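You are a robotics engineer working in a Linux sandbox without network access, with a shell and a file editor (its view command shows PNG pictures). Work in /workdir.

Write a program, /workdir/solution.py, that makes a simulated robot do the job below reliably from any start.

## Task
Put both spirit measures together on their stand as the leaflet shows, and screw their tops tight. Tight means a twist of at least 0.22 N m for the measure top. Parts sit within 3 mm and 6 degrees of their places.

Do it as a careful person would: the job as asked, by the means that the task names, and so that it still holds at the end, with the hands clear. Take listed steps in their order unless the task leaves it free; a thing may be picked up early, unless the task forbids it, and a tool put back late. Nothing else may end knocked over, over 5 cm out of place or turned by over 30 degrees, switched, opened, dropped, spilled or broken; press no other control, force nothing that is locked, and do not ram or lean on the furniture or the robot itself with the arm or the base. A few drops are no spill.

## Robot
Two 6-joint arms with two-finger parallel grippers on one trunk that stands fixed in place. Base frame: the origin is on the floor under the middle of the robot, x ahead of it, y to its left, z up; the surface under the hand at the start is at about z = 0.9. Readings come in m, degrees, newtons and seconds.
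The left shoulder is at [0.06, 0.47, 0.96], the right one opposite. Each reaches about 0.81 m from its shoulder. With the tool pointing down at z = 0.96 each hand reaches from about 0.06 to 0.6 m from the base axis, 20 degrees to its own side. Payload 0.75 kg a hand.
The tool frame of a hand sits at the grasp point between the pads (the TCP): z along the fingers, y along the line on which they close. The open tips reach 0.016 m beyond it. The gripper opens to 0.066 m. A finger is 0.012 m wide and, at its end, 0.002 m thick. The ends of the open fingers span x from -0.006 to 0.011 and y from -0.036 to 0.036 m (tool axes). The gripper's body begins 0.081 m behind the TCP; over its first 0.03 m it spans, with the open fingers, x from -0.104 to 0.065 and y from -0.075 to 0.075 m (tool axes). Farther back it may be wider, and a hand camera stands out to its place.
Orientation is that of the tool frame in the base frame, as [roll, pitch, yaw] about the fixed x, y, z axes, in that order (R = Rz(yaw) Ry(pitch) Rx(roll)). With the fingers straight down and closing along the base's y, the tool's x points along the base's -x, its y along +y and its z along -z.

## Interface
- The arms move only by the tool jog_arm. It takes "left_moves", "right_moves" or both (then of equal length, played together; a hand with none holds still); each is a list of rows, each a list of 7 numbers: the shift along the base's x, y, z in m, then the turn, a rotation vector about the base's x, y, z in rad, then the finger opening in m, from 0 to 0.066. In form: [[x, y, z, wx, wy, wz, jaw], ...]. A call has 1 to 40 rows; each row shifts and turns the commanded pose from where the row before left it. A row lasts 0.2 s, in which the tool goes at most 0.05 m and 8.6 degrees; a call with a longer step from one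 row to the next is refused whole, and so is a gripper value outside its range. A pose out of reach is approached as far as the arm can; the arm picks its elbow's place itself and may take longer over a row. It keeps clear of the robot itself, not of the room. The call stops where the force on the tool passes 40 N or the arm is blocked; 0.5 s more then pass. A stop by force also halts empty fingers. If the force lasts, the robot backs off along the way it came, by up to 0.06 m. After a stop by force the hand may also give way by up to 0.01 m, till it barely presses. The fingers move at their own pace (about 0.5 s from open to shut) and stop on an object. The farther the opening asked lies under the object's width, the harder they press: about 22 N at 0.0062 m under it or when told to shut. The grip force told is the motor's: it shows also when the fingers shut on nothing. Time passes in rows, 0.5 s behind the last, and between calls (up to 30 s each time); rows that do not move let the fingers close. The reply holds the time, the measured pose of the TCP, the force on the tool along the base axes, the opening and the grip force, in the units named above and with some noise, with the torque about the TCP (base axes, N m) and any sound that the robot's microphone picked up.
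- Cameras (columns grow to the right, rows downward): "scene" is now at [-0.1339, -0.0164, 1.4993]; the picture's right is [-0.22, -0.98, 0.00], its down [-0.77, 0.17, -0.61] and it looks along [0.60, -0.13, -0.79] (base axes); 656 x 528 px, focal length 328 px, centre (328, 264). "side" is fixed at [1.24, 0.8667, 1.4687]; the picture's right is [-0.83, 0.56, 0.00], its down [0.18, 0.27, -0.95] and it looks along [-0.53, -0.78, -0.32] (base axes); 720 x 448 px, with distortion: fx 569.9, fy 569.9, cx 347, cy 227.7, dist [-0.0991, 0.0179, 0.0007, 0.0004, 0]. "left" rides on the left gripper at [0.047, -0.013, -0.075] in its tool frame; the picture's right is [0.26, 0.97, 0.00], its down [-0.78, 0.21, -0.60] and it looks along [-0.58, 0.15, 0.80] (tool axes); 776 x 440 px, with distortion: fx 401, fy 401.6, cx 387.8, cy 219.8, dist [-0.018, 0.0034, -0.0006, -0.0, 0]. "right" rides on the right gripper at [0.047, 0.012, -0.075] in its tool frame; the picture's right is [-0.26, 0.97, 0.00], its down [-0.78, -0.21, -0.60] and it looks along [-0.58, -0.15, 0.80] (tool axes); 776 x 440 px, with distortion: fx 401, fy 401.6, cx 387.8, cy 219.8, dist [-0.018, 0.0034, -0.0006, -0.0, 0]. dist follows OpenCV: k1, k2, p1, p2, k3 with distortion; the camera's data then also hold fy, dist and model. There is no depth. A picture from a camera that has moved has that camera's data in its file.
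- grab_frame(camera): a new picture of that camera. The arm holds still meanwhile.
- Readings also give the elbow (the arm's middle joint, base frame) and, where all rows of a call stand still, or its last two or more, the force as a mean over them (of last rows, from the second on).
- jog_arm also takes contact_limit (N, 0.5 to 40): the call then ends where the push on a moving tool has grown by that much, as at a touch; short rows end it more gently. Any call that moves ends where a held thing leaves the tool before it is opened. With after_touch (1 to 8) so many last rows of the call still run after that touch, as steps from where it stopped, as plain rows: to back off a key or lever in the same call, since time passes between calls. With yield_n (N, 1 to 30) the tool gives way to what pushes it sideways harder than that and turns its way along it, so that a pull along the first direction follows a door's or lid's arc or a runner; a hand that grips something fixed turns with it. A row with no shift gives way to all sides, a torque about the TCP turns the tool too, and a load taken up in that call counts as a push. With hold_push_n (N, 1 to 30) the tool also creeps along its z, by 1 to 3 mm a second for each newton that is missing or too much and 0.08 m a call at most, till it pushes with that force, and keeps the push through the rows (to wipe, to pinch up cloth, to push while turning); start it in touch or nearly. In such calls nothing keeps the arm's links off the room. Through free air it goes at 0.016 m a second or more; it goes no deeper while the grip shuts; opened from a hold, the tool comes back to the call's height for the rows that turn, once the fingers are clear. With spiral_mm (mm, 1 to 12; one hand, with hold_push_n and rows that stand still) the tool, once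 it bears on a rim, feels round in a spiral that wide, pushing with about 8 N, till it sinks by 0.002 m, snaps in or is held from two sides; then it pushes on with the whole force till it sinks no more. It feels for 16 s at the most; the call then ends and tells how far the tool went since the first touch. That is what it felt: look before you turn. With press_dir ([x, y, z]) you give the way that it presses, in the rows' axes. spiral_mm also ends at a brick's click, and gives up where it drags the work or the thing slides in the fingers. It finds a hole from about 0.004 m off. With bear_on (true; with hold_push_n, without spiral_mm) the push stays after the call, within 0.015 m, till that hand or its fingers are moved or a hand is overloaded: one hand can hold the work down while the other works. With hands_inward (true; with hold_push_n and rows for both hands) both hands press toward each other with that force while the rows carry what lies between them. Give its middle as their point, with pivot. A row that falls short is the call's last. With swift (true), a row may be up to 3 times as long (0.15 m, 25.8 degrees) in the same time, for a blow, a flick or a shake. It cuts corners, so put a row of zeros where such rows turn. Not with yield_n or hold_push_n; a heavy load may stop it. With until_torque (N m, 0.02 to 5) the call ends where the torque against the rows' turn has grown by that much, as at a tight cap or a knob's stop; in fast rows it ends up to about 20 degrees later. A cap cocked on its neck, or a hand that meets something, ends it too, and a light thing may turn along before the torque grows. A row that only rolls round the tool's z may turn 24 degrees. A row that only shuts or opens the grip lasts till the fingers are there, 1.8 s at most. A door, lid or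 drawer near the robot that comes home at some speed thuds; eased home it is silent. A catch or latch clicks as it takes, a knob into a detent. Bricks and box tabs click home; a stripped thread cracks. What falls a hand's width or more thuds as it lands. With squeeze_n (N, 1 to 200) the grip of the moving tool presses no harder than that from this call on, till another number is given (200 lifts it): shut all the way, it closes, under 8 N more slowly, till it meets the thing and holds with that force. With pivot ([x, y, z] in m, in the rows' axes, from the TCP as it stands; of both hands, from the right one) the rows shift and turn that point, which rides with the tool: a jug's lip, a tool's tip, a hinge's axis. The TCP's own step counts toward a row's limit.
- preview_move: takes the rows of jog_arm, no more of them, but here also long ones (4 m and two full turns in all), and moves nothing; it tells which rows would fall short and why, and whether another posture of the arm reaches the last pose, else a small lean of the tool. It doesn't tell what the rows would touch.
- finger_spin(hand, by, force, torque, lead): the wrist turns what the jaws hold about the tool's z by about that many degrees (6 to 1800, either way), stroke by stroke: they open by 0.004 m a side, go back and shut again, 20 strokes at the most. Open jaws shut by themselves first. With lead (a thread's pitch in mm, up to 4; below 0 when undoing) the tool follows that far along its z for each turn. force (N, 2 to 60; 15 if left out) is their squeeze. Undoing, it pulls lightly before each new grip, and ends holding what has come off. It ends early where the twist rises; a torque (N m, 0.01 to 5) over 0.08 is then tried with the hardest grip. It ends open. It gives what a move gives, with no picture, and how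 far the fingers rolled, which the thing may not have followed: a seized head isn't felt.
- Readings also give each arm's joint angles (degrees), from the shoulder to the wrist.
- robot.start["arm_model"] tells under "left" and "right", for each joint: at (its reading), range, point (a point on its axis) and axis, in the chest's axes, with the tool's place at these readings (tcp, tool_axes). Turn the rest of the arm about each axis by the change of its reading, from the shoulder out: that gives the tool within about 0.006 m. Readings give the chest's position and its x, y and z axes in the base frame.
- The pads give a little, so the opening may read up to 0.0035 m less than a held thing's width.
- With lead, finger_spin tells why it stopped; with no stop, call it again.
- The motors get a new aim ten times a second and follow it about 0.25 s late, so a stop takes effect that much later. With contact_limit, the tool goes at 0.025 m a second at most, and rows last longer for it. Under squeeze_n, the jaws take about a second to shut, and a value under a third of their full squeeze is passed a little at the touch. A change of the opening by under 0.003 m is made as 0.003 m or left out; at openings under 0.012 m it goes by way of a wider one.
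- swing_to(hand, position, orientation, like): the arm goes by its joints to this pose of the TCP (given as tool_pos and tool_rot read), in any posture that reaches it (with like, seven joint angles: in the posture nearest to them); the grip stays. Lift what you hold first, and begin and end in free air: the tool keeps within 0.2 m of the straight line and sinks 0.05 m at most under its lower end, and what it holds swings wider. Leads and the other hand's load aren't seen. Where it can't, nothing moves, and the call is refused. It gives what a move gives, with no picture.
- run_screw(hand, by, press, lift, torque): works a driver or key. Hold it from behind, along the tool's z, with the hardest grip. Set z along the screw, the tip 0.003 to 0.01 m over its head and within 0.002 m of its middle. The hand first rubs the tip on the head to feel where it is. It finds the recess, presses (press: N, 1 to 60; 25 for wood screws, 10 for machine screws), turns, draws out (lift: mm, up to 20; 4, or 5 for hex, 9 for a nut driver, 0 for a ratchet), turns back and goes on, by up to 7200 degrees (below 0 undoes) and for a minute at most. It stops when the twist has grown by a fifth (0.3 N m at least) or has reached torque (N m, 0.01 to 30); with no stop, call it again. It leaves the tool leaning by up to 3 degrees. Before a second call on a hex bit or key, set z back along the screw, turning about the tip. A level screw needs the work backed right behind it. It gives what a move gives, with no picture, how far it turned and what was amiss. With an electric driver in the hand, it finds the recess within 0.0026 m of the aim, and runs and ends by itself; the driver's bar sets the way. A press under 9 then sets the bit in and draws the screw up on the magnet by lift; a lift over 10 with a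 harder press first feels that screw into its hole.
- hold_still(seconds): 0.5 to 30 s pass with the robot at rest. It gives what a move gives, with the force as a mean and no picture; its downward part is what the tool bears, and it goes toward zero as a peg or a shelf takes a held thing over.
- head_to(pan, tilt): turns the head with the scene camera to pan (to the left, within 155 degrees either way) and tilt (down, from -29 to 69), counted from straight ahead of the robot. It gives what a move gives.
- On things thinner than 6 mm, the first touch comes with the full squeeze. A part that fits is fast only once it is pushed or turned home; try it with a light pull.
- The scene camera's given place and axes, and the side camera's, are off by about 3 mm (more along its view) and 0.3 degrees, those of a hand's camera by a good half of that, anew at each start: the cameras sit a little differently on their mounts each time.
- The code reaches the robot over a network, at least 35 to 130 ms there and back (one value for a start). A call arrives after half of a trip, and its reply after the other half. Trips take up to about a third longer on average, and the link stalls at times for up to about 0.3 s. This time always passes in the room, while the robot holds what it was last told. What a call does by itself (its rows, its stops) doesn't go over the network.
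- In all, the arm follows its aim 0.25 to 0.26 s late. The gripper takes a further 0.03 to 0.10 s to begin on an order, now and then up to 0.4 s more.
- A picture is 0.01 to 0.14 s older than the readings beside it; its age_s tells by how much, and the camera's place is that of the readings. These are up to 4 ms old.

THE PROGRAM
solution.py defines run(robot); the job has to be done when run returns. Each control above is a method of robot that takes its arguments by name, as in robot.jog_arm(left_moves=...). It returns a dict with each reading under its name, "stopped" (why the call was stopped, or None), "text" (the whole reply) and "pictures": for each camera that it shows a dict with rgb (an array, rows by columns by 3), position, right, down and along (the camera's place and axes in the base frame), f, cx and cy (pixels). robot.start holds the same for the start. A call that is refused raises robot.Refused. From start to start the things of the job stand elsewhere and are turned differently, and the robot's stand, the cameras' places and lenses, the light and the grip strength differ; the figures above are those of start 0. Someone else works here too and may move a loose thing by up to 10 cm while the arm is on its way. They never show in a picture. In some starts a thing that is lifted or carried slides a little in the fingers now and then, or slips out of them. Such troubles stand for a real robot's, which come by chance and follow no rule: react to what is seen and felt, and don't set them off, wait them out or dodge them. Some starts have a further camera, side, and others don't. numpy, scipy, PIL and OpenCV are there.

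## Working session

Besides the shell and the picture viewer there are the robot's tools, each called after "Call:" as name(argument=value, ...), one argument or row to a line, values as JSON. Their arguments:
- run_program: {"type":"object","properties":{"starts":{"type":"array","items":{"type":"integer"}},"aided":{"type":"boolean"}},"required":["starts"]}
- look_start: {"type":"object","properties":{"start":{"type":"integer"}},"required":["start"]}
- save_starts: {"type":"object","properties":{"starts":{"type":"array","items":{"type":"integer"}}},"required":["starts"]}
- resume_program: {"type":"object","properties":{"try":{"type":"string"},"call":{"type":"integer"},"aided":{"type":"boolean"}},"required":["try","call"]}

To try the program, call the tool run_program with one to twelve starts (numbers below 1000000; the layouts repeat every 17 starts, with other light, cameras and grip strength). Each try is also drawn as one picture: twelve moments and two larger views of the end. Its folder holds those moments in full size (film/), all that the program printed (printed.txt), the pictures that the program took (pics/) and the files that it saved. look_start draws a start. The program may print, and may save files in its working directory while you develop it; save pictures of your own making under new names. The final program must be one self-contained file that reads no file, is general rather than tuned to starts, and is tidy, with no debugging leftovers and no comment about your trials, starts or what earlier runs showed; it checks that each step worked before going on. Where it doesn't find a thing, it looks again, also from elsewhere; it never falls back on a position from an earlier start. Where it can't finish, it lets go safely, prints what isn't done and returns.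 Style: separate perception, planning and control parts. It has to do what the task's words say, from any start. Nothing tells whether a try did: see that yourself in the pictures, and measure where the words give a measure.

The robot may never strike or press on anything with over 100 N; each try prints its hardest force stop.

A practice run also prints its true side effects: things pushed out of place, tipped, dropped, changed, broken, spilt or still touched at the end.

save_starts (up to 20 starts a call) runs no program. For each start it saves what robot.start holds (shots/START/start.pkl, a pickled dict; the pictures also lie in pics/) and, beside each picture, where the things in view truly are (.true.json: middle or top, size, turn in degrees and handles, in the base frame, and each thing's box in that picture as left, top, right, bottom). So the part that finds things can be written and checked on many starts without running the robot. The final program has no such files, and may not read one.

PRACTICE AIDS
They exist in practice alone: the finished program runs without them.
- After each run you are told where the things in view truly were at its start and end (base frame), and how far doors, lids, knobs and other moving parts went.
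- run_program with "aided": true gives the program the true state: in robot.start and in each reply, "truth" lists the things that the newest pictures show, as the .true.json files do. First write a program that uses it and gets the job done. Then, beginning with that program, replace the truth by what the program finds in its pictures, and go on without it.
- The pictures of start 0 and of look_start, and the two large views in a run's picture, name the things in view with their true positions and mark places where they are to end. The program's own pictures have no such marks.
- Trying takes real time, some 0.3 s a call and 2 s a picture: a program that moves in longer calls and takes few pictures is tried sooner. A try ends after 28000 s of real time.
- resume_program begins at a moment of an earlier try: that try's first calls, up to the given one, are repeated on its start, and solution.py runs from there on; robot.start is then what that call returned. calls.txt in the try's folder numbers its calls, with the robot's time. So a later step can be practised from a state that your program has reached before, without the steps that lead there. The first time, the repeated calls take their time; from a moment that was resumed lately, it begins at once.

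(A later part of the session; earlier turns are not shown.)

```bash
cd /workdir && ls && wc -l src/*.py && cat src/g_job.py
```

```text
__pycache__
lib.py
pics
runs
shots
solution.py
src
src_028
src_030
src_033
src_034
src_041
src_043
src_045
start0
tools
view
   268 src/a_geometry.py
   145 src/b_models.py
   267 src/c_vision.py
   153 src/d_world.py
   342 src/d_world2.py
   514 src/e_plan.py
   154 src/f_arm.py
   596 src/g_job.py
  2439 total
SQUEEZE = 18                    # newtons
HARDEST = 200                   # the same, to lift the limit
SNUG = 0.12                     # newton metres at which a top begins to bear
TIGHT = 0.35                    # the same when it is tight, with room for the wrist's own friction
STIFFNESS = 0.95                # newton metres for each radian that a top is turned once it bears
STROKE = 140 * DEG              # the wrist's roll to either side while it turns a top
SETBACKS = 10                   # that are put up with in one piece of work
SEARCHES = 3                    # of the whole table, before a part is given up
STEPS = 40                      # that one piece of work may take


class Job:
    """The steps of the work, each with its checks."""

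    def __init__(self, robot):
        self.robot = robot
        self.rig = Rig(robot.start)
        self.bench = Bench(self.rig)
        self.planner = Planner(self.bench)
        self.arms = {hand: Arm(robot, self.rig, hand) for hand in HANDS}
        self.main = None
        self.last_seen = {}     # where to begin the search for a kind of part that is missing
        self.put_over = None    # the kind of part and the rod over which it was last seen
        self.tamped = False     # whether it has been pushed down since
        self.vain_searches = 0
        self.tight = set()      # the rods whose tops have been screwed tight
        self.crooked = set()    # the rods whose bars could not be brought into line

    def work(self):
        self.survey()
        far_rod = self.planner.far_rod(self.main)
        if self.planner.mounters(BAR, far_rod):     # the other hand may not reach that rod later on
            with suppress(Stuck):
                self.mount(BAR, far_rod)
        for rod in RODS:
            self.bring_stand()
            self.mount(BAR, rod)
        self.bring_stand()      # for the last time, since the springs cover what it is drawn by
        for rod in RODS:        # drawing it may have turned the bars
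            self.bench.stacks[rod].remove(BAR)
            self.put_over = BAR, rod
            self.mount(BAR, rod)
        for kind, rod in LEAFLET:
            self.mount(kind, rod)
            if kind is SPRING:
                self.line_up(rod)

    def persist(self, done, step, what):
        """Takes a step again and again until the work is done, drawing back after each setback."""
        setbacks, bumped = 0, False
        for _ in range(STEPS):
            self.planner.unrest = setbacks
            if done():
                return
            if setbacks > SETBACKS:
                break
            try:
                if bumped:
                    self.look_over_scene()
                bumped = False
                step()
            except Setback as setback:
                setbacks, bumped = setbacks + 1, bumped or isinstance(setback, Bump)
                self.draw_back()
        raise Stuck(what)

    # ---- getting about

    def travel(self, hand, goal, opening=None, rest=1):
        """Takes a hand to a pose, with the other one out of its way."""
        arm = self.arms[hand]
        for other in self.arms.values():
            if other is not arm:
                self.park(other)
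        self.glide(arm, goal, opening, rest)
        return arm

    def glide(self, arm, goal, opening, rest):
        width = arm.gap if arm.load else max(arm.gap, opening or 0)
        arm.opening = opening or arm.opening
        arm.follow(self.planner.route(arm.hand, arm.tool, goal, width, arm.load), rest)
        if rest and length(arm.lead[:2]) > 0.02:
            raise Bump("something has held the hand back")

    def park(self, arm):
        if not arm.parked:
            self.glide(arm, parking(arm.hand), None, 0)
            arm.parked = True

    def draw_back(self):
        """Lifts the working hand straight out of whatever it is in, and notes if it has lost its load."""
        for arm in self.arms.values():
            if not arm.parked:
                arm.set_fingers(arm.opening if arm.load else max(arm.opening, 0.03))
                if arm.load and not self.grips(arm, arm.load[0]):
                    self.lose_load(arm)
                course, distance, height, yaw, tilt = stance_of(arm.hand, arm.tool)
                high = drawn_in(arm.hand, np.array([course, distance, max(height, 1.09), yaw, tilt]))
                with suppress(Setback):
                    arm.rise_to(tool_of(arm.hand, high))

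    # ---- looking

    def look_over_scene(self):
        """Looks for the stand with the head's camera; tells whether it is to be seen."""
        for arm in self.arms.values():
            self.park(arm)
        for pan, tilt in ((0, 48), (20, 42), (-20, 54)):
            self.robot.head_to(pan=pan, tilt=tilt)
            if self.bench.find_stand(View(self.robot.grab_frame(camera="scene")["pictures"]["scene"])):
                return True
        return False

    def survey(self):
        """Finds the stand and the parts, and learns from the same pictures how the arms truly stand."""
        bench = self.bench
        if not self.look_over_scene():
            raise Stuck("the stand is not to be seen")
        views = {hand: [self.travel(hand, tool, rest=2).look() for tool in self.planner.first_looks(hand)]
                 for hand in HANDS}
        of_stand = [view for hand in HANDS for view in views[hand][:2]]
        for _ in range(2):
            self.rig.sightings = []
            for view in of_stand:
                bench.learn_fingers(view)
                bench.learn_arm(view)
            if not bench.face_stand(of_stand):
                break
        views, depth = sum(views.values(), []), bench.stand.place[0]
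        area = (depth - 0.2, -0.78), (depth + 0.2, 0.78)
        bench.discover(views, *area)    # with these parts as marks, the rest are found more surely
        with suppress(Setback):
            self.find_parts(views, *area)
        bench.note_cups(views, (depth - 0.1, -0.7), (depth + 0.3, 0.7))
        self.main = self.planner.main_hand()

        def step():
            near = [thing.place[:2] for thing in bench.loose + [bench.stand]]
            views.extend(self.search(next(filter(bench.missing, PARTS)), near, views))

        self.persist(lambda: not any(map(bench.missing, PARTS)), step, "not all parts are to be found")
        bench.chart(views)

    def look_at(self, point, heights):
        """A picture of a point of the table, or None if no hand can get one."""
        lookout = next(self.planner.lookouts(point, 0.05, heights=heights), None)
        return lookout and self.travel(*lookout, FULL_OPENING, 2).look()

    def find_parts(self, views, low, high):
        """Notes the parts that some views show, and looks from close by at what they leave in doubt."""
        bench, checked = self.bench, []
        for thing in bench.discover(views, low, high):
            if bench.lacks(thing) and all(thing.distance(place) > 0.03 for place in checked) and len(checked) < 8:
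                checked.append(thing.place)
                view = self.look_at(thing.frame[:3, 3], (1.05, CRUISE))
                if view:
                    needed = 0.72 - 0.06 * self.vain_searches
                    bench.discover([view], thing.place[:2] - 0.05, thing.place[:2] + 0.05, needed)

    def search(self, kind, near, earlier=()):
        """Looks the table over, from some places outwards, until a missing part is found."""
        bench, views = self.bench, []
        points = self.planner.search_points(near, earlier)
        low, high = points.min(0)[:2] - 0.03, points.max(0)[:2] + 0.03
        while len(points) and bench.missing(kind):
            view = self.look_at(points[0], (CRUISE,))
            points = points[length(points - points[0]) > 0.045]
            if view:
                views.append(view)
                self.find_parts([view], low, high)
                points = points[~bench.covers(view, points)]
        if bench.missing(kind):
            self.vain_searches += 1
            raise (Setback if self.vain_searches < SEARCHES else Stuck)(f"a {kind.name} is not to be found")
        self.vain_searches = 0
        return views

    def search_again(self, kind):
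        self.search(kind, [self.last_seen.get(kind, self.bench.stand.place)[:2]])

    def views_of_stand(self, hand, rod=None):
        """Pictures of the stand from one side after another, each of which has renewed its place."""
        for again in (False, True):
            middle = apply(self.bench.stand.frame, (rod.offset / 2 if rod else 0, 0, 0.065))
            seen = False
            for lookout in self.planner.lookouts(middle, 0.16, hand):
                view = self.travel(*lookout, FULL_OPENING, 2).look()
                if self.bench.track_stand(view):
                    seen = True
                    yield view
            if seen or again:
                return
            self.look_over_scene()

    def look_at_stand(self, hand):
        view = next(self.views_of_stand(hand), None)
        if view is None:
            raise Setback("the stand is not where it was")
        return view

    def watch_out(self, view, point):
        if self.bench.review(view, point):
            raise Setback("something has been moved near the hand")

    # ---- handling parts

    @staticmethod
    def grips(arm, kind):
        return kind.width * kind.squash - 5 * MM < arm.gap < kind.girth + 2.5 * MM

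    def lose_load(self, arm):
        self.last_seen[arm.load[0]] = arm.part[:3, 3]
        arm.load, arm.opening = (), max(arm.gap, 0.03)

    def look_at_load(self, arm):
        """Sees how the part now sits in the fingers; returns the picture, with the part as a blocker."""
        kind = arm.load[0]
        if not self.grips(arm, kind):
            self.lose_load(arm)
            raise Setback("the part is gone from the fingers")
        view = arm.look()
        arm.load = kind, self.bench.sight_held(view, *arm.load)
        return view.behind(kind.envelope, inverse(self.rig.camera_on_hand(arm.hand)) @ arm.load[1])

    def pick_up(self, pick):
        thing, kind = pick.thing, pick.thing.kind
        self.last_seen[kind] = thing.place
        self.put_over = (kind, thing.rod) if thing.rod else None
        for near in (False, True):
            above = raised(pick.frame @ pick.grasp, kind.height + LEAD_IN)
            arm = self.travel(pick.hand, *((above, opening_for(kind)) if near else (pick.hover, FULL_OPENING)), 2)
            view = arm.look()
            self.watch_out(view, thing.place)
            if not self.bench.confirm(view, thing):
                raise Setback("the part is not where it was")
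        if not any(self.close_on(arm, kind, raised(pick.frame @ pick.grasp, rise)) for rise in (0.5 * MM, 2.5 * MM)):
            raise Setback("the fingers have missed the part")
        held = inverse(arm.tool) @ pick.frame
        arm.load = kind, shifted(held, (0, -apply(held, (0, 0, kind.grip[0] * MM))[1], 0))
        self.bench.loose.remove(thing)
        arm.rise_to(raised(arm.tool, thing.lift))
        self.look_at_load(arm)
        return arm

    def close_on(self, arm, kind, tool):
        """Grips a part; if the fingers meet nothing or something wider, they open again."""
        arm.reach(tool, PAD, 1.2 * MM)
        arm.set_fingers(0.0, squeeze_n=SQUEEZE)
        if kind is RING:
            arm.jog([np.zeros(6)] * 5)      # it takes a while to give
        if self.grips(arm, kind) and arm.gap < kind.width + 1.5 * MM:
            return True
        arm.set_fingers(opening_for(kind))
        return False

    def let_go(self, arm, rise):
        arm.set_fingers(max(arm.load[0].width if arm.load else 0, arm.gap) + 0.012)
        arm.load = ()
        arm.rise_to(raised(arm.tool, rise), 0.015)

    def set_down(self, arm, wanted=None):
        """Stands the held part on the table, in the wanted frame if that can be done."""
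        kind, frame = arm.load[0], self.planner.setting_down(arm.hand, *arm.load, wanted)
        if frame is None:
            raise Stuck(f"there is no room to set a {kind.name} down")
        self.travel(arm.hand, raised(frame, 0.03) @ inverse(arm.load[1]))
        self.watch_out(self.look_at_load(arm), frame[:3, 3])
        arm.move(raised(frame, 0.005) @ inverse(arm.load[1]), 0.01, 2)
        arm.move(raised(arm.tool, TABLE - 0.5 * MM - arm.part[2, 3]), 0.003, 2)
        place = place_of(arm.part)
        self.bench.loose.append(Thing(kind, place, UPRIGHT))
        self.put_over = None
        self.let_go(arm, kind.height + LEAD_IN)

    def ferry(self, things, hand, useful, avoid=()):
        """Moves one of some things to a spot where it is of use; tells whether there was such a move."""
        for thing in things:
            move = self.planner.ferry(thing, hand, useful, avoid)
            if move:
                pick, frame = move
                self.set_down(self.pick_up(pick), frame)
                return True
        return False

    def hand_over(self, things, hand):
        """Brings one of some things within a hand's reach; tells whether there was such a move."""
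        def handy(thing):
            return self.planner.can_pick(thing, [hand])

        return self.ferry([thing for thing in things if not handy(thing)], hand, handy)

    def make_room(self, point, but=None, room=0.13, avoid=()):
        """Moves a thing away from near a point; tells whether there was such a move."""
        near = [thing for thing in self.bench.loose if thing is not but and thing.distance(point) < room]

        def away(thing):
            return thing.distance(point) > room + 0.01 and self.planner.can_pick(thing)

        return self.ferry(sorted(near, key=lambda thing: thing.distance(point)), self.main, away, avoid)

    def free_later_parts(self, kind):
        """Moves a part of another kind away before the measures hem it in; tells whether there was such a move."""
        def free(thing):
            return thing.distance(self.bench.stand.place) > 0.14 and not self.planner.hemmed_in(thing)

        later = [thing for thing in self.bench.loose if thing.kind is not kind]
        return self.ferry(filter(self.planner.hemmed_in, later), self.main, free)

    def loaded_arm(self):
        return next((arm for arm in self.arms.values() if arm.load), None)

    # ---- the stand

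    def bring_stand(self):
        """Slides the stand to where the main hand can stand upright over both rods."""
        self.persist(lambda: self.planner.within_reach(self.main, self.bench.stand.place, 0.003), self.shift_stand,
                     "the stand cannot be brought within reach")

    def shift_stand(self):
        """Does the next thing that brings the stand nearer: clears its way, or draws it along."""
        planner, bench = self.planner, self.bench
        if self.loaded_arm():
            return self.set_down(self.loaded_arm())
        if not bench.stand_seen_by(*HANDS):
            return self.look_at_stand(self.main)
        if any(map(bench.missing, PARTS)):
            return self.search_again(next(filter(bench.missing, PARTS)))
        haul = planner.haul(self.main)
        if haul is None:
            raise Stuck("there is no room for the stand within reach")

        def aside(thing):
            return thing not in planner.in_the_way(haul) and planner.can_pick(thing)

        def free(thing):
            return aside(thing) and not planner.cornered(thing, haul)

        avoid, pull = [haul.sweep(0.012)], planner.pull(haul.rod, haul.shift)
        cornered = (thing for thing in bench.loose if planner.cornered(thing, haul))
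        if (self.ferry(planner.in_the_way(haul), self.main, free, avoid)
                or self.ferry(planner.in_the_way(haul), self.main, aside, avoid)
                or self.ferry(cornered, self.main, free, avoid)):
            return None
        if pull:
            return self.drag(haul.rod, *pull)
        if not self.make_room(apply(bench.stand.frame, haul.rod.at(0)), None, 0.17, avoid):
            raise Stuck("there is no way to take hold of the stand")

    def drag(self, rod, hand, way_in, shift):
        before = self.bench.stand.place.copy()
        self.watch_out(self.look_at_stand(hand), apply(self.bench.stand.frame, rod.at(0)) + shift / 2)
        if length(self.bench.stand.place - before) > 0.006:
            return
        arm = self.travel(hand, way_in[0], 0.03)
        arm.follow([step for a, b in zip(way_in, way_in[1:]) for step in between(a, b, 0.012)[1:]], 2)
        arm.set_fingers(0.0, squeeze_n=HARDEST)
        start, lead, gripped = arm.tool, arm.lead, self.grips(arm, STAND)
        with suppress(Setback):     # if the rod slips out, the picture afterwards tells how far it came
            for _ in range(3 * gripped):
                if length(arm.tool[:2, 3] - shifted(start, shift)[:2, 3]) > 4 * MM:
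                    arm.move(shifted(start, shift), 0.008, 2)
            arm.ease(lead)
        gone = (arm.tool - start)[:3, 3] * (1, 1, 0)
        self.bench.dragged(rod, gone[:2])
        arm.set_fingers(0.03)
        arm.follow([shifted(step, gone) for step in way_in[::-1]])
        self.look_at_stand(hand)
        if length(self.bench.stand.place[:2] - before[:2]) < 0.2 * length(shift):
            raise Setback("the stand has not come along")

    # ---- putting together

    def mount(self, kind, rod):
        self.persist(lambda: kind in self.bench.stacks[rod], lambda: self.advance(kind, rod),
                     f"the {kind.name} does not go onto the {rod.name} rod")

    def advance(self, kind, rod):
        """Does the next thing that brings a part of this kind nearer to its seat."""
        planner, bench = self.planner, self.bench
        arm = self.loaded_arm()
        if arm:
            return self.put_on(arm, rod) if arm.load[0] is kind else self.set_down(arm)
        if bench.missing(kind):
            return self.account_for(kind, rod)
        if not bench.stand_seen_by(*HANDS):
            return self.look_at_stand(self.main)
        if kind is not BAR and self.free_later_parts(kind):
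            return None
        things = [thing for thing in bench.of_kind(kind) if thing.rod] or bench.of_kind(kind)
        things.sort(key=lambda thing: thing.distance(bench.stand.place))
        picks = [pick for pick in (planner.direct(thing, rod) for thing in things) if pick]
        if picks:
            pick = min(picks, key=lambda pick: pick.cost)
            if not bench.stand_seen_by(pick.hand):
                self.look_at_stand(pick.hand)
            return self.put_on(self.pick_up(pick), rod)
        hands = sorted(planner.mounters(kind, rod), key=lambda hand: hand != self.main)
        if not (any(self.ferry(things, hand, lambda thing: planner.direct(thing, rod)) for hand in hands)
                or any(self.hand_over(things, hand) for hand in hands)
                or any(self.make_room(thing.place, thing) for thing in things if not planner.can_pick(thing))
                or self.make_room(planner.meeting_place())
                or any(self.make_room(thing.place, thing) for thing in things)):
            raise Stuck(f"no {kind.name} can be brought to the {rod.name} rod")

    def put_on(self, arm, rod):
        planner, kind = self.planner, arm.load[0]
        threaded = kind is RING and not kind.squashed(arm.gap)      # it is round whenever the rod is inside it
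        plan = planner.mounting_as_held(arm.hand, *arm.load, rod) if self.bench.stand_seen_by(*HANDS) else None
        if plan and not threaded:
            self.travel(arm.hand, plan.hover, rest=2)
            in_place = self.bench.stand_in_place(self.look_at_load(arm))
            plan = planner.mounting_as_held(arm.hand, *arm.load, rod) if in_place else None
        if plan is None:
            return self.start_over(arm)

        def tool_at(height):
            return planner.over_rod(rod, height, plan.spin) @ inverse(arm.load[1])

        clear = tool_at(rod.summit(kind) + LEAD_IN)
        if not threaded:
            self.travel(arm.hand, clear)
        self.put_over, self.tamped = (kind, rod), False
        if kind is RING:
            arm.move(tool_at(SPIGOT_TOP + LEAD_IN), 0.01, 2)
            self.look_at_load(arm)
        for rim in rod.rims(kind):
            arm.reach(tool_at(rim + (6 if kind is RING else 4) * MM), arm.load[1][:3, 3], 0.7 * MM, 4 * MM)
            if kind is not RING and not self.pass_rim(arm, rim, 3 * MM if kind is rod.chamber else 5 * MM):
                arm.rise_to(clear, 0.008)
                return self.start_over(arm)
        self.last_seen[kind] = arm.part[:3, 3]
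        if kind is TOP:
            arm.set_fingers(FULL_OPENING)
            arm.load = ()
            return self.screw_on(arm, rod)
        self.lower(arm, plan.release)
        self.let_go(arm, clear[2, 3] - arm.tool[2, 3])

    def start_over(self, arm):
        """Sets the part down, to look at the stand with a free view and to take a new grip."""
        self.set_down(arm)
        self.look_at_stand(arm.hand)
        raise Setback("the part could not be put on as it was held")

    @staticmethod
    def height_of(arm):
        return arm.part[2, 3] - TABLE

    def sink_to(self, arm, height, pace):
        arm.move(raised(arm.tool, height - self.height_of(arm)), pace, 2)

    def pass_rim(self, arm, rim, depth):
        """Lowers the part over an edge; if it catches, the hand feels for the bore. Tells whether it is past."""
        kind, gap = arm.load[0], arm.gap
        self.sink_to(arm, rim - 9 * MM, 0.003)
        if self.height_of(arm) > rim - depth and (kind is not CORK or abs(arm.gap - gap) < 0.5 * MM):
            arm.press(4, spiral_mm=3)
            if self.height_of(arm) > rim - depth:
                self.sink_to(arm, rim - 9 * MM, 0.003)
        return self.height_of(arm) < rim - depth

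    def lower(self, arm, height):
        for depth, slack, pace in ((0.5 * MM, MM, 0.008), (3 * MM, 3 * MM, 0.003)):
            if self.height_of(arm) > height + slack:
                self.sink_to(arm, height - depth, pace)

    def tamp(self, rod, frame):
        """Frees a ring that has caught on the spigot: a fingertip pushes its high side down and outwards."""
        tool = self.planner.on_ring(self.main, rod, frame)
        above = raised(tool, rod.tip + LEAD_IN - SPIGOT_TOP)
        arm = self.travel(self.main, above, 0.031)     # too wide for both tips to get inside the ring
        arm.reach(raised(tool, 10 * MM), TIPS, 0.7 * MM)
        arm.move(raised(tool, -4 * MM), 0.003, 2)
        arm.set_fingers(0.036)
        arm.rise_to(above)

    def straighten(self, hand, tool):
        """Turns a bar into line with the stand: the fingers close on one wing and so bring it to their middle."""
        arm = self.travel(hand, raised(tool, 0.04), opening_for(BAR))
        arm.reach(tool, PAD, 0.7 * MM)
        arm.set_fingers(0.0, squeeze_n=SQUEEZE)
        arm.set_fingers(0.03)
        arm.rise_to(raised(tool, 0.04))

    def line_up(self, rod):
        """Straightens a bar again if the spring has turned it."""
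        for _ in range(4):
            try:
                frames = (self.bench.sight_bar(view, rod) for view in self.views_of_stand(self.main, rod))
                frame = next((frame for frame in frames if frame is not None), None)
                if frame is None or askew(BAR, frame) < IN_LINE:
                    return self.crooked.discard(rod)
                if askew(BAR, frame) > 6 * DEG:
                    self.crooked.add(rod)
                wing = self.planner.on_wing(rod, frame)
                if wing is None:
                    return None
                self.straighten(*wing)
            except Setback:
                self.draw_back()

    def grip_top(self, arm, rod, yaw):
        """Rolls the open hand back to a yaw and takes hold of the top on a rod."""
        arm.roll(stance_of(arm.hand, arm.tool)[3] - yaw)
        tool, middle = self.planner.on_top(arm.hand, rod, yaw), PAD * (0, 0, 1)
        arm.settle(tool, middle, 0.8 * MM)
        if abs(arm.tool[2, 3] - tool[2, 3]) > 5 * MM:
            arm.reach(tool, middle, 0.8 * MM, 4 * MM)
        arm.set_fingers(0.0, squeeze_n=HARDEST)
        if not self.grips(arm, TOP):
            arm.set_fingers(FULL_OPENING)
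            raise Setback("the fingers have missed the top")

    @staticmethod
    def tighten(arm):
        """Turns on by short steps; tells whether the twist has come up to the full torque."""
        for _ in range(12):
            angle = np.clip((TIGHT + 0.03 - arm.twist) / STIFFNESS, 2 * DEG, 9 * DEG)
            if arm.roll(angle, 3 * DEG, 3, until_torque=TIGHT):
                return -arm.twist > 0.85 * TIGHT    # a stop tells the torque with which the top has held against it
            if arm.twist > TIGHT:
                break
        return arm.twist > 0.85 * TIGHT     # a weak grip slips a little sooner

    def screw_on(self, arm, rod):
        """Runs the top down by long strokes until it bears, and then tightens it."""
        snug = tight = False
        try:
            for _ in range(12):
                self.grip_top(arm, rod, 40 * DEG if snug else STROKE)
                tight = snug and self.tighten(arm)
                snug = not snug and arm.roll(2 * STROKE, until_torque=SNUG)
                arm.set_fingers(FULL_OPENING)
                if tight:
                    self.tight.add(rod)
                    return arm.rise_to(raised(arm.tool, 0.04))
        finally:
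            arm.opening = FULL_OPENING
        raise Setback("the top does not come tight")

    def account_for(self, kind, rod):
        """Finds a part that has left the hand: on its seat, stuck above it, or somewhere on the table."""
        bench, frames = self.bench, []
        if self.put_over == (kind, rod):
            hand = next((hand for hand, arm in self.arms.items() if not arm.parked), self.main)
            for view in self.views_of_stand(hand, rod):
                merit, frame = bench.sight_mounted(view, kind, rod)
                if merit > 0.6:
                    frames.append(frame)
                    if seated(kind, frame) and (kind is not TOP or rod in self.tight):
                        return bench.stacks[rod].append(kind)
                if len(frames) == 2:
                    break
        if not frames:
            self.search_again(kind)
        elif kind is TOP:
            self.screw_on(self.travel(self.main, raised(self.planner.on_top(self.main, rod, STROKE), 0.04),
                                      FULL_OPENING), rod)
        elif kind is RING and not self.tamped and frames[-1][2, 2] > np.cos(28 * DEG):
            self.tamped = True
            self.tamp(rod, frames[-1])
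        elif kind is BAR and (wing := self.planner.on_wing(rod, frames[-1])):
            self.straighten(*wing)
        else:
            bench.note_stuck(kind, rod, frames[-1])
            raise Setback("the part is not on its seat")

    def finish(self):
        """Sets down what is still held and takes the hands away."""
        for _ in range(3):
            try:
                if self.loaded_arm():
                    self.set_down(self.loaded_arm())
                for arm in self.arms.values():
                    self.park(arm)
                return
            except (Setback, Stuck):
                self.draw_back()
        arm = self.loaded_arm()
        if arm:     # no spot could be reached, so it is lowered onto what lies below
            with suppress(Setback):
                arm.move(raised(arm.tool, -self.height_of(arm)), 0.005, contact_limit=20)
            with suppress(Setback):
                self.let_go(arm, 0.08)


def run(robot):
    job = Job(robot)
    try:
        job.work()
    except (Setback, Stuck, robot.Refused) as reason:
        print("Cannot finish:", reason)
    job.finish()
    undone = [f"{kind.name} on the {rod.name} rod" for kind, rod in LEAFLET if kind not in job.bench.stacks[rod]]
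    undone += [f"push bar in line on the {rod.name} rod" for rod in job.crooked]
    print("Not done: " + ", ".join(undone) if undone else "Both measures are put together and their tops are tight.")
```

```bash
cd /workdir && cat src/d_world2.py
```

```text
class Bench:
    """What is known about the table: the stand, the parts on its rods, and the loose parts."""

    def __init__(self, rig):
        self.rig = rig
        self.stand = None
        self.loose = []
        self.cups = []
        self.stacks = {rod: [] for rod in RODS}
        self.holders = []       # places of the rails on which the seal rings are laid out
        self.bare = None        # points where the table may be used
        self.unknown = None     # points where it may not
        self.span = 0.605       # how far to either side the room is known to be free

    @contextmanager
    def supposing(self, thing, place):
        """Lets a thing stand upright at another place for a while."""
        before = thing.place, thing.rest
        thing.place, thing.rest = place, UPRIGHT
        try:
            yield
        finally:
            thing.place, thing.rest = before

    @contextmanager
    def supposing_built(self, last):
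        """Lets both measures be built up to a kind of part for a while, with no loose parts about."""
        before, kinds = (self.stacks, self.loose), PARTS[:PARTS.index(last) + 1]
        self.stacks, self.loose = {rod: [kind for kind in kinds if kind in rod.seats] for rod in RODS}, []
        try:
            yield
        finally:
            self.stacks, self.loose = before

    def seen_from(self, view, frame):
        return inverse(self.rig.camera(view)) @ frame

    def assembly(self, but=None):
        """The shape of the stand with the parts on its rods, but for the clear ones."""
        return STAND.shape + [solid for rod in RODS for kind in self.stacks[rod] if kind not in (rod.chamber, but)
                              for solid in moved(kind.shape, rod.at(rod.seats[kind]))]

    def behind_stand(self, view):
        """The view, with the stand and its parts counted among what blocks it."""
        return view.behind(self.assembly(), self.seen_from(view, self.stand.frame))

    def behind_others(self, view, thing):
        """The view, with the stand and the neighbours of a thing counted among what blocks it."""
        view = self.behind_stand(view)
        for other in self.loose:
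            if other is not thing and other.distance(thing.place) < 0.12:
                view = view.behind(other.kind.envelope, self.seen_from(view, other.frame))
        return view

    def of_kind(self, kind):
        return [thing for thing in self.loose if thing.kind is kind]

    def missing(self, kind):
        return kind.count - len(self.of_kind(kind)) - sum(kind in stack for stack in self.stacks.values())

    # ---- the stand

    def find_stand(self, view):
        """Searches the table for the stand; one that was known keeps facing the same way."""
        finds = search_table(view, self.rig.camera(view), STAND, UPRIGHT, (0.2, -0.4), (0.75, 0.4), keep=3)
        if not finds or finds[0][0] < (0.45 if self.stand else 0.7):
            return False
        place = finds[0][1].place
        if self.stand:
            place[2] = self.stand.place[2] + wrap(place[2] - self.stand.place[2], np.pi)
        if not (self.stand and any(self.unmoved(found.place) for merit, found in finds if merit > finds[0][0] - 0.1)):
            self.stand = Thing(STAND, place, UPRIGHT)
        return True

    def unmoved(self, place):
        """Whether a rough place of the stand agrees with the known one."""
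        return self.stand.distance(place) < 0.012 and abs(wrap(place[2] - self.stand.place[2], np.pi)) < 6 * DEG

    def stand_seen_by(self, *hands):
        return any(sighting.hand in hands and sighting.thing is self.stand for sighting in self.rig.sightings)

    def learn_fingers(self, view):
        """Sights the hand's own fingers, which tells how the camera sits on it."""
        frame = inverse(self.rig.camera_on_hand(view.hand))
        fit = locate(view.unblocked(), [FingerTips(view.opening)], frame, doubt_of(frame, 2 * MM, 0.004))
        if fit.support > 0.7:
            self.rig.record(view, None, fit)
            self.rig.adjust()

    def learn_arm(self, view):
        """Sights the stand with an arm whose errors may still be large."""
        frame = self.seen_from(view, self.stand.frame)
        swing = np.vstack([np.cross(np.eye(3), frame[:3, 3] + (0, 0, 0.08)).T, np.eye(3)])
        known = any(s.hand == view.hand and s.thing for s in self.rig.sightings)
        doubt = swing @ swing.T * (0.02 if known else 0.035) ** 2 + doubt_of(frame, 0.005, 0.003, 0.02)
        fit = locate(view, STAND.shape, frame, doubt, trials=12000)
        if fit.support > 0.6:
            self.rig.record(view, self.stand, fit)
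            self.rig.adjust(6)
        return fit.support > 0.6

    def face_stand(self, views):
        """Settles which of the rods is the tall one; tells whether the stand had to be turned round."""
        tip = [Tube(SHORT_ROD.tip / MM + 3, TALL_ROD.tip / MM, 3)]
        lead = 0
        for view in views:
            for side in (1, -1):
                frame = self.seen_from(view, self.stand.frame @ pose((side * TALL_ROD.offset, 0, 0)))
                fit = fit_shape(view, tip, frame, doubt_of(frame, 0.5 * MM, 0.005), (4, 3, 2))
                lead += side * (fit.support - 0.4) * (fit.share > 0.6)
        self.stand.place[2] += np.pi * (lead < 0)
        return lead < 0

    def fit_stand(self, view, shift, spin):
        frame = self.seen_from(view, self.stand.frame)
        doubt = doubt_of(frame, (shift, shift, 0.7 * MM), 0.2 * DEG, spin)
        return locate(view, self.assembly(), frame, doubt, trials=int(400 * shift / MM), starts=2 + (shift > 3 * MM))

    def rods_moved(self, view, fit):
        """By how much a fit has the rods away from where they were thought to be."""
        rods = [rod.at(0.1) for rod in RODS]
        return length((apply(self.rig.camera(view) @ fit.frame, rods) - apply(self.stand.frame, rods))[:, :2]).max()

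    def track_stand(self, view):
        """Sights the stand near its known place; tells whether it is there."""
        fit = self.fit_stand(view, 1.5 * MM, 0.7 * DEG)
        if fit.support < 0.6:
            fit = max(fit, self.fit_stand(view, 10 * MM, 7 * DEG), key=lambda fit: fit.support)
        if fit.support < 0.5 or fit.share < 0.4:
            return False
        if self.rods_moved(view, fit) > 1.5 * MM:
            self.stand = Thing(STAND, place_of(self.rig.camera(view) @ fit.frame), UPRIGHT)
        self.rig.record(view, self.stand, fit)
        self.rig.adjust(3)
        return True

    def stand_in_place(self, view):
        """Whether a picture that shows only some of the stand agrees with its known place."""
        fit = self.fit_stand(view, 1.5 * MM, 0.7 * DEG)
        return fit.share < 0.1 or fit.support > 0.3 and self.rods_moved(view, fit) < 6 * MM

    def dragged(self, rod, shift):
        self.stand = Thing(STAND, trail(self.stand.place, rod, shift)[-1], UPRIGHT)

    def sight_mounted(self, view, kind, rod):
        """Fits a part on its rod, seated or not: its merit, and its frame as seen from its seat."""
        seat = self.seen_from(view, self.stand.frame @ pose(rod.at(rod.seats[kind])))
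        view, spin = self.behind_stand(view), 6 * DEG if kind.period else 0.01 * DEG

        def merit(fit):
            """The rim of the valve body looks much like a ring, but it is not red."""
            tint = tint_of(view, kind, fit.frame)
            if fit.share < 0.3 or kind is RING and (tint is None or tint[1] < 0.3):
                return 0.0
            return fit.support / kind.contrast

        doubt = doubt_of(seat, (0.7 * MM, 0.7 * MM, 2 * MM), 1.5 * DEG, spin)
        fit = locate(view, kind.shape, seat, doubt, 800, 2)
        shift, tilt = ((2.5, 2.5, 1.2), 10 * DEG) if kind is RING else ((1.5, 1.5, 4), 3 * DEG)
        doubt = doubt_of(seat, np.multiply(shift, MM), tilt, 3 * spin)
        other = max((locate(view, kind.shape, seat @ frame, doubt, 2000, 2) for frame in rod.mishaps(kind)), key=merit)
        if merit(other) > merit(fit) + 0.08 / kind.contrast:
            fit = other
        return merit(fit), inverse(seat) @ fit.frame

    def sight_bar(self, view, rod):
        """The frame of a mounted bar as seen from its seat, or None if too little of it shows."""
        seat = self.seen_from(view, self.stand.frame @ pose(rod.at(rod.seats[BAR])))
        view = view.behind(self.assembly(BAR), self.seen_from(view, self.stand.frame))
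        fit = locate(view, BAR.shape, seat, doubt_of(seat, 0.7 * MM, 0.5 * DEG, 15 * DEG), 2000)
        return inverse(seat) @ fit.frame if fit.support > 0.6 * BAR.contrast and fit.share > 0.3 else None

    def note_stuck(self, kind, rod, frame):
        """Counts a part that is on its rod, but not on its seat, among the loose ones."""
        frame = self.stand.frame @ pose(rod.at(rod.seats[kind])) @ frame
        place, level = place_of(frame), frame[2, 2] > np.cos(6 * DEG)
        rest = pose((0, 0, frame[2, 3] - TABLE)) if level else inverse(on_table(place)) @ frame
        self.loose.append(Thing(kind, place, rest, rod))

    # ---- parts in the hand

    def sight_held(self, view, kind, held):
        """A held part's frame in the tool's axes as the picture has it."""
        camera = self.rig.camera_on_hand(view.hand)
        frame, axes = inverse(camera) @ held, inverse(camera)
        shape = kind.gripped if kind.squashed(view.opening) else kind.shape
        fits = []
        for shift, lean, tilt in ((0.7 * MM, 0.4 * DEG, 1.2 * DEG), (3 * MM, 1.5 * DEG, 6 * DEG)):
            doubt = doubt_of(axes, (shift, 0.3 * MM, shift), (lean, tilt), 0.4 * DEG)
            doubt += doubt_of(frame, 0, 0, 2 * tilt * bool(kind.period))
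            fits.append(locate(view, shape, frame, doubt, trials=1500, starts=2))
        steady, slid = fits
        if slid.support > steady.support + (0.2 if kind in (SPRING, RING) else 0.08):     # coils and bends mislead
            return camera @ slid.frame
        return held if kind is SPRING else camera @ steady.frame

    # ---- loose parts

    def sight(self, view, thing, spread=3 * MM):
        """Fits a loose thing near its known place; returns the merit and the fit."""
        spin = 4 * DEG if thing.oriented else 0.01 * DEG
        doubt = doubt_of(self.seen_from(view, pose()), (spread, spread, 1.5 * MM), 0.5 * DEG, spin)
        fit = locate(view, thing.kind.shape, self.seen_from(view, thing.frame), doubt, trials=500, starts=1)
        return merit_of(view, thing, fit), fit

    def seen_in_place(self, view, thing):
        """The fit of a thing whose outline shows at its known place, better than a lookalike's; or None."""
        view = self.behind_others(view, thing)
        rivals = [Thing(kind, thing.place, thing.rest) for kind in lookalikes(thing.kind)]
        fit, *others = [self.sight(view, guess)[1] for guess in [thing] + rivals]
        needed = max([0.6] + [other.support / rival.kind.contrast - 0.15 for rival, other in zip(rivals, others)])
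        return fit if fit.support > needed * thing.kind.contrast and fit.share > 0.3 else None

    def confirm(self, view, thing):
        """Sights a thing from close by; if it is not there, it is struck off."""
        fit = self.seen_in_place(view, thing)
        if fit is None:
            self.loose.remove(thing)
            return False
        place = place_of(self.rig.camera(view) @ fit.frame @ inverse(thing.rest))
        if thing.rod:
            thing.place = place
            return True
        if thing.distance(place) > 2 * MM:
            self.rig.forget(thing)
        self.rig.record(view, thing, fit)
        self.rig.adjust(3)
        return True

    def review(self, view, point):
        """Looks for parts that have been moved into the surroundings of a point; tells whether there are any."""
        camera, free, changed = self.rig.camera(view), self.behind_stand(view), False
        for thing in [thing for thing in self.loose if thing.distance(point) < 0.2 and not thing.rod]:
            low = np.maximum(point[:2] - 0.1, thing.place[:2] - 0.11)
            high = np.minimum(point[:2] + 0.1, thing.place[:2] + 0.11)
            for merit, found in search_table(free, camera, thing.kind, thing.rest, low, high, keep=3):
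                strange = all(other.distance(found.place) > 0.015 for other in self.loose)
                if merit > 0.8 and strange and not self.seen_in_place(view, thing):
                    self.rig.forget(thing)
                    thing.place, changed = found.place, True
        return changed

    def candidates(self, views, kinds, low, high):
        """Things of some kinds that show in any of the views, the best first, each with its looks in all of them."""
        views = [self.behind_stand(view) for view in views]
        finds = [find for view in views for kind in kinds for rest in rests_of(kind)
                 for find in search_table(view, self.rig.camera(view), kind, rest, low, high) if find[0] > 0.55]
        looks = {}
        for _, thing in sorted(finds, key=lambda find: -find[0]):
            if not any(other.kind is thing.kind and other.rest is thing.rest and other.distance(thing.place) < 0.012
                       for other in looks):
                looks[thing] = []
        for view, thing in itertools.product(views, looks):
            frame = self.seen_from(view, thing.frame)
            if length(frame[:3, 3]) < 0.55 and view.shows(apply(frame, thing.kind.skin)).mean() > 0.5:
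                looks[thing].append((view, *self.sight(view, thing)))
        return dict(sorted(looks.items(), key=lambda item: -rating(item[1])))

    def note_cups(self, views, low, high):
        """Clear cups are no part of the job, but they are tall enough to be knocked over."""
        for thing, looks in self.candidates(views, [CUP], low, high).items():
            if rating(looks) > 0.7 and all(thing.distance(other.place) > 0.05 for other in self.cups + self.loose):
                self.cups.append(thing)

    def discover(self, views, low, high, needed=0.8):
        """Adds the missing parts that the views agree on; returns those that they leave in doubt."""
        looks = self.candidates(views, list(filter(self.missing, PARTS)), low, high)
        for thing in looks:
            if rating(looks[thing]) > needed and self.lacks(thing):
                self.loose.append(thing)
                for view, merit, fit in looks[thing]:
                    if merit > 0.7:
                        self.rig.record(view, thing, fit)
        self.rig.adjust(5)
        self.span = max([self.span] + [abs(thing.place[1]) + 0.065 for thing in self.loose])
        self._note_holders()
        return [thing for thing in looks if rating(looks[thing]) > 0.5 and self.lacks(thing)]

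    def lacks(self, thing):
        """Whether such a part is missing, and its place is not taken."""
        room = min(thing.kind.radius, 0.02) - 0.005
        return self.missing(thing.kind) and all(other.distance(thing.place) > min(other.kind.radius, 0.02) + room
                                                for other in self.loose)

    def _note_holders(self):
        rings = [thing.place[:2] for thing in self.loose if thing.on_rails]
        along = self.holders[0][2] if self.holders else np.pi / 2
        if len(rings) == 2:
            self.holders, along = [], np.arctan2(*(rings[0] - rings[1])[::-1])
        self.holders += [np.r_[ring, along] for ring in rings
                         if all(length(ring - place[:2]) > 0.01 for place in self.holders)]

    def covers(self, view, points):
        """Which of some points of the table the view shows well enough to find a part there."""
        into, view = inverse(self.rig.camera(view)), self.behind_stand(view)
        corners = np.array([(1, 1, 0), (1, -1, 1), (-1, -1, 0), (-1, 1, 1)]) * 0.018
        return np.all([view.shows(apply(into, points + corner)) for corner in corners]
                      + [length(apply(into, points)) < 0.42], 0)

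    def chart(self, views):
        """Marks out the bare table among the parts."""
        known = np.vstack([apply(thing.frame, thing.kind.skin)[:, :2] for thing in self.loose + [self.stand]])
        grid = np.stack(np.meshgrid(np.arange(10, 85), np.arange(-85, 86)), -1).reshape(-1, 2) * 0.01
        middles = [thing.place[:2] for thing in self.loose] + list(apply(self.stand.frame, STAND.skin)[:, :2])
        sides = ConvexHull(middles).equations
        among = (grid @ sides[:, :2].T + sides[:, 2]).max(1) < 0.022
        plain = cKDTree(known).query(grid)[0] < 0.02
        for view in views:
            points = apply(inverse(self.rig.camera(view)), np.c_[grid, np.full(len(grid), TABLE)])
            tints = view.tints_at(points)
            plain |= view.shows(points) & (points[:, 2] > 0.05) & (tints[:, 0] > -0.5) & (length(tints[:, 1:]) < 0.06)
        self.bare, self.unknown = grid[among & plain], grid[~(among & plain)]


def flat(kind, frame):
    """Whether a part's frame, as seen from its seat, is low and level."""
    return frame[2, 3] < 2.5 * MM and frame[2, 3] + length(frame[:2, 2]) * kind.girth / 2 < 3.5 * MM


def askew(kind, frame):
    return abs(wrap(heading(frame), kind.period)) if kind.period else 0.0


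def seated(kind, frame):
    return flat(kind, frame) and askew(kind, frame) < IN_LINE


def rating(looks):
    """The mean merit of some looks at a thing, the near and free ones counting most."""
    merits = [merit for _, merit, _ in looks] + [0.4]
    return np.average(merits, weights=[fit.share * 0.3 / length(fit.frame[:3, 3]) for _, _, fit in looks] + [0.25])


def lookalikes(kind):
    return [other for other in PARTS if other is not kind and not other.period
            and length(np.subtract(other.colour, kind.colour) / kind.spread) < 3]


def rests_of(kind):
    return [ON_RAILS, UPRIGHT] if kind is RING else [UPRIGHT]
```

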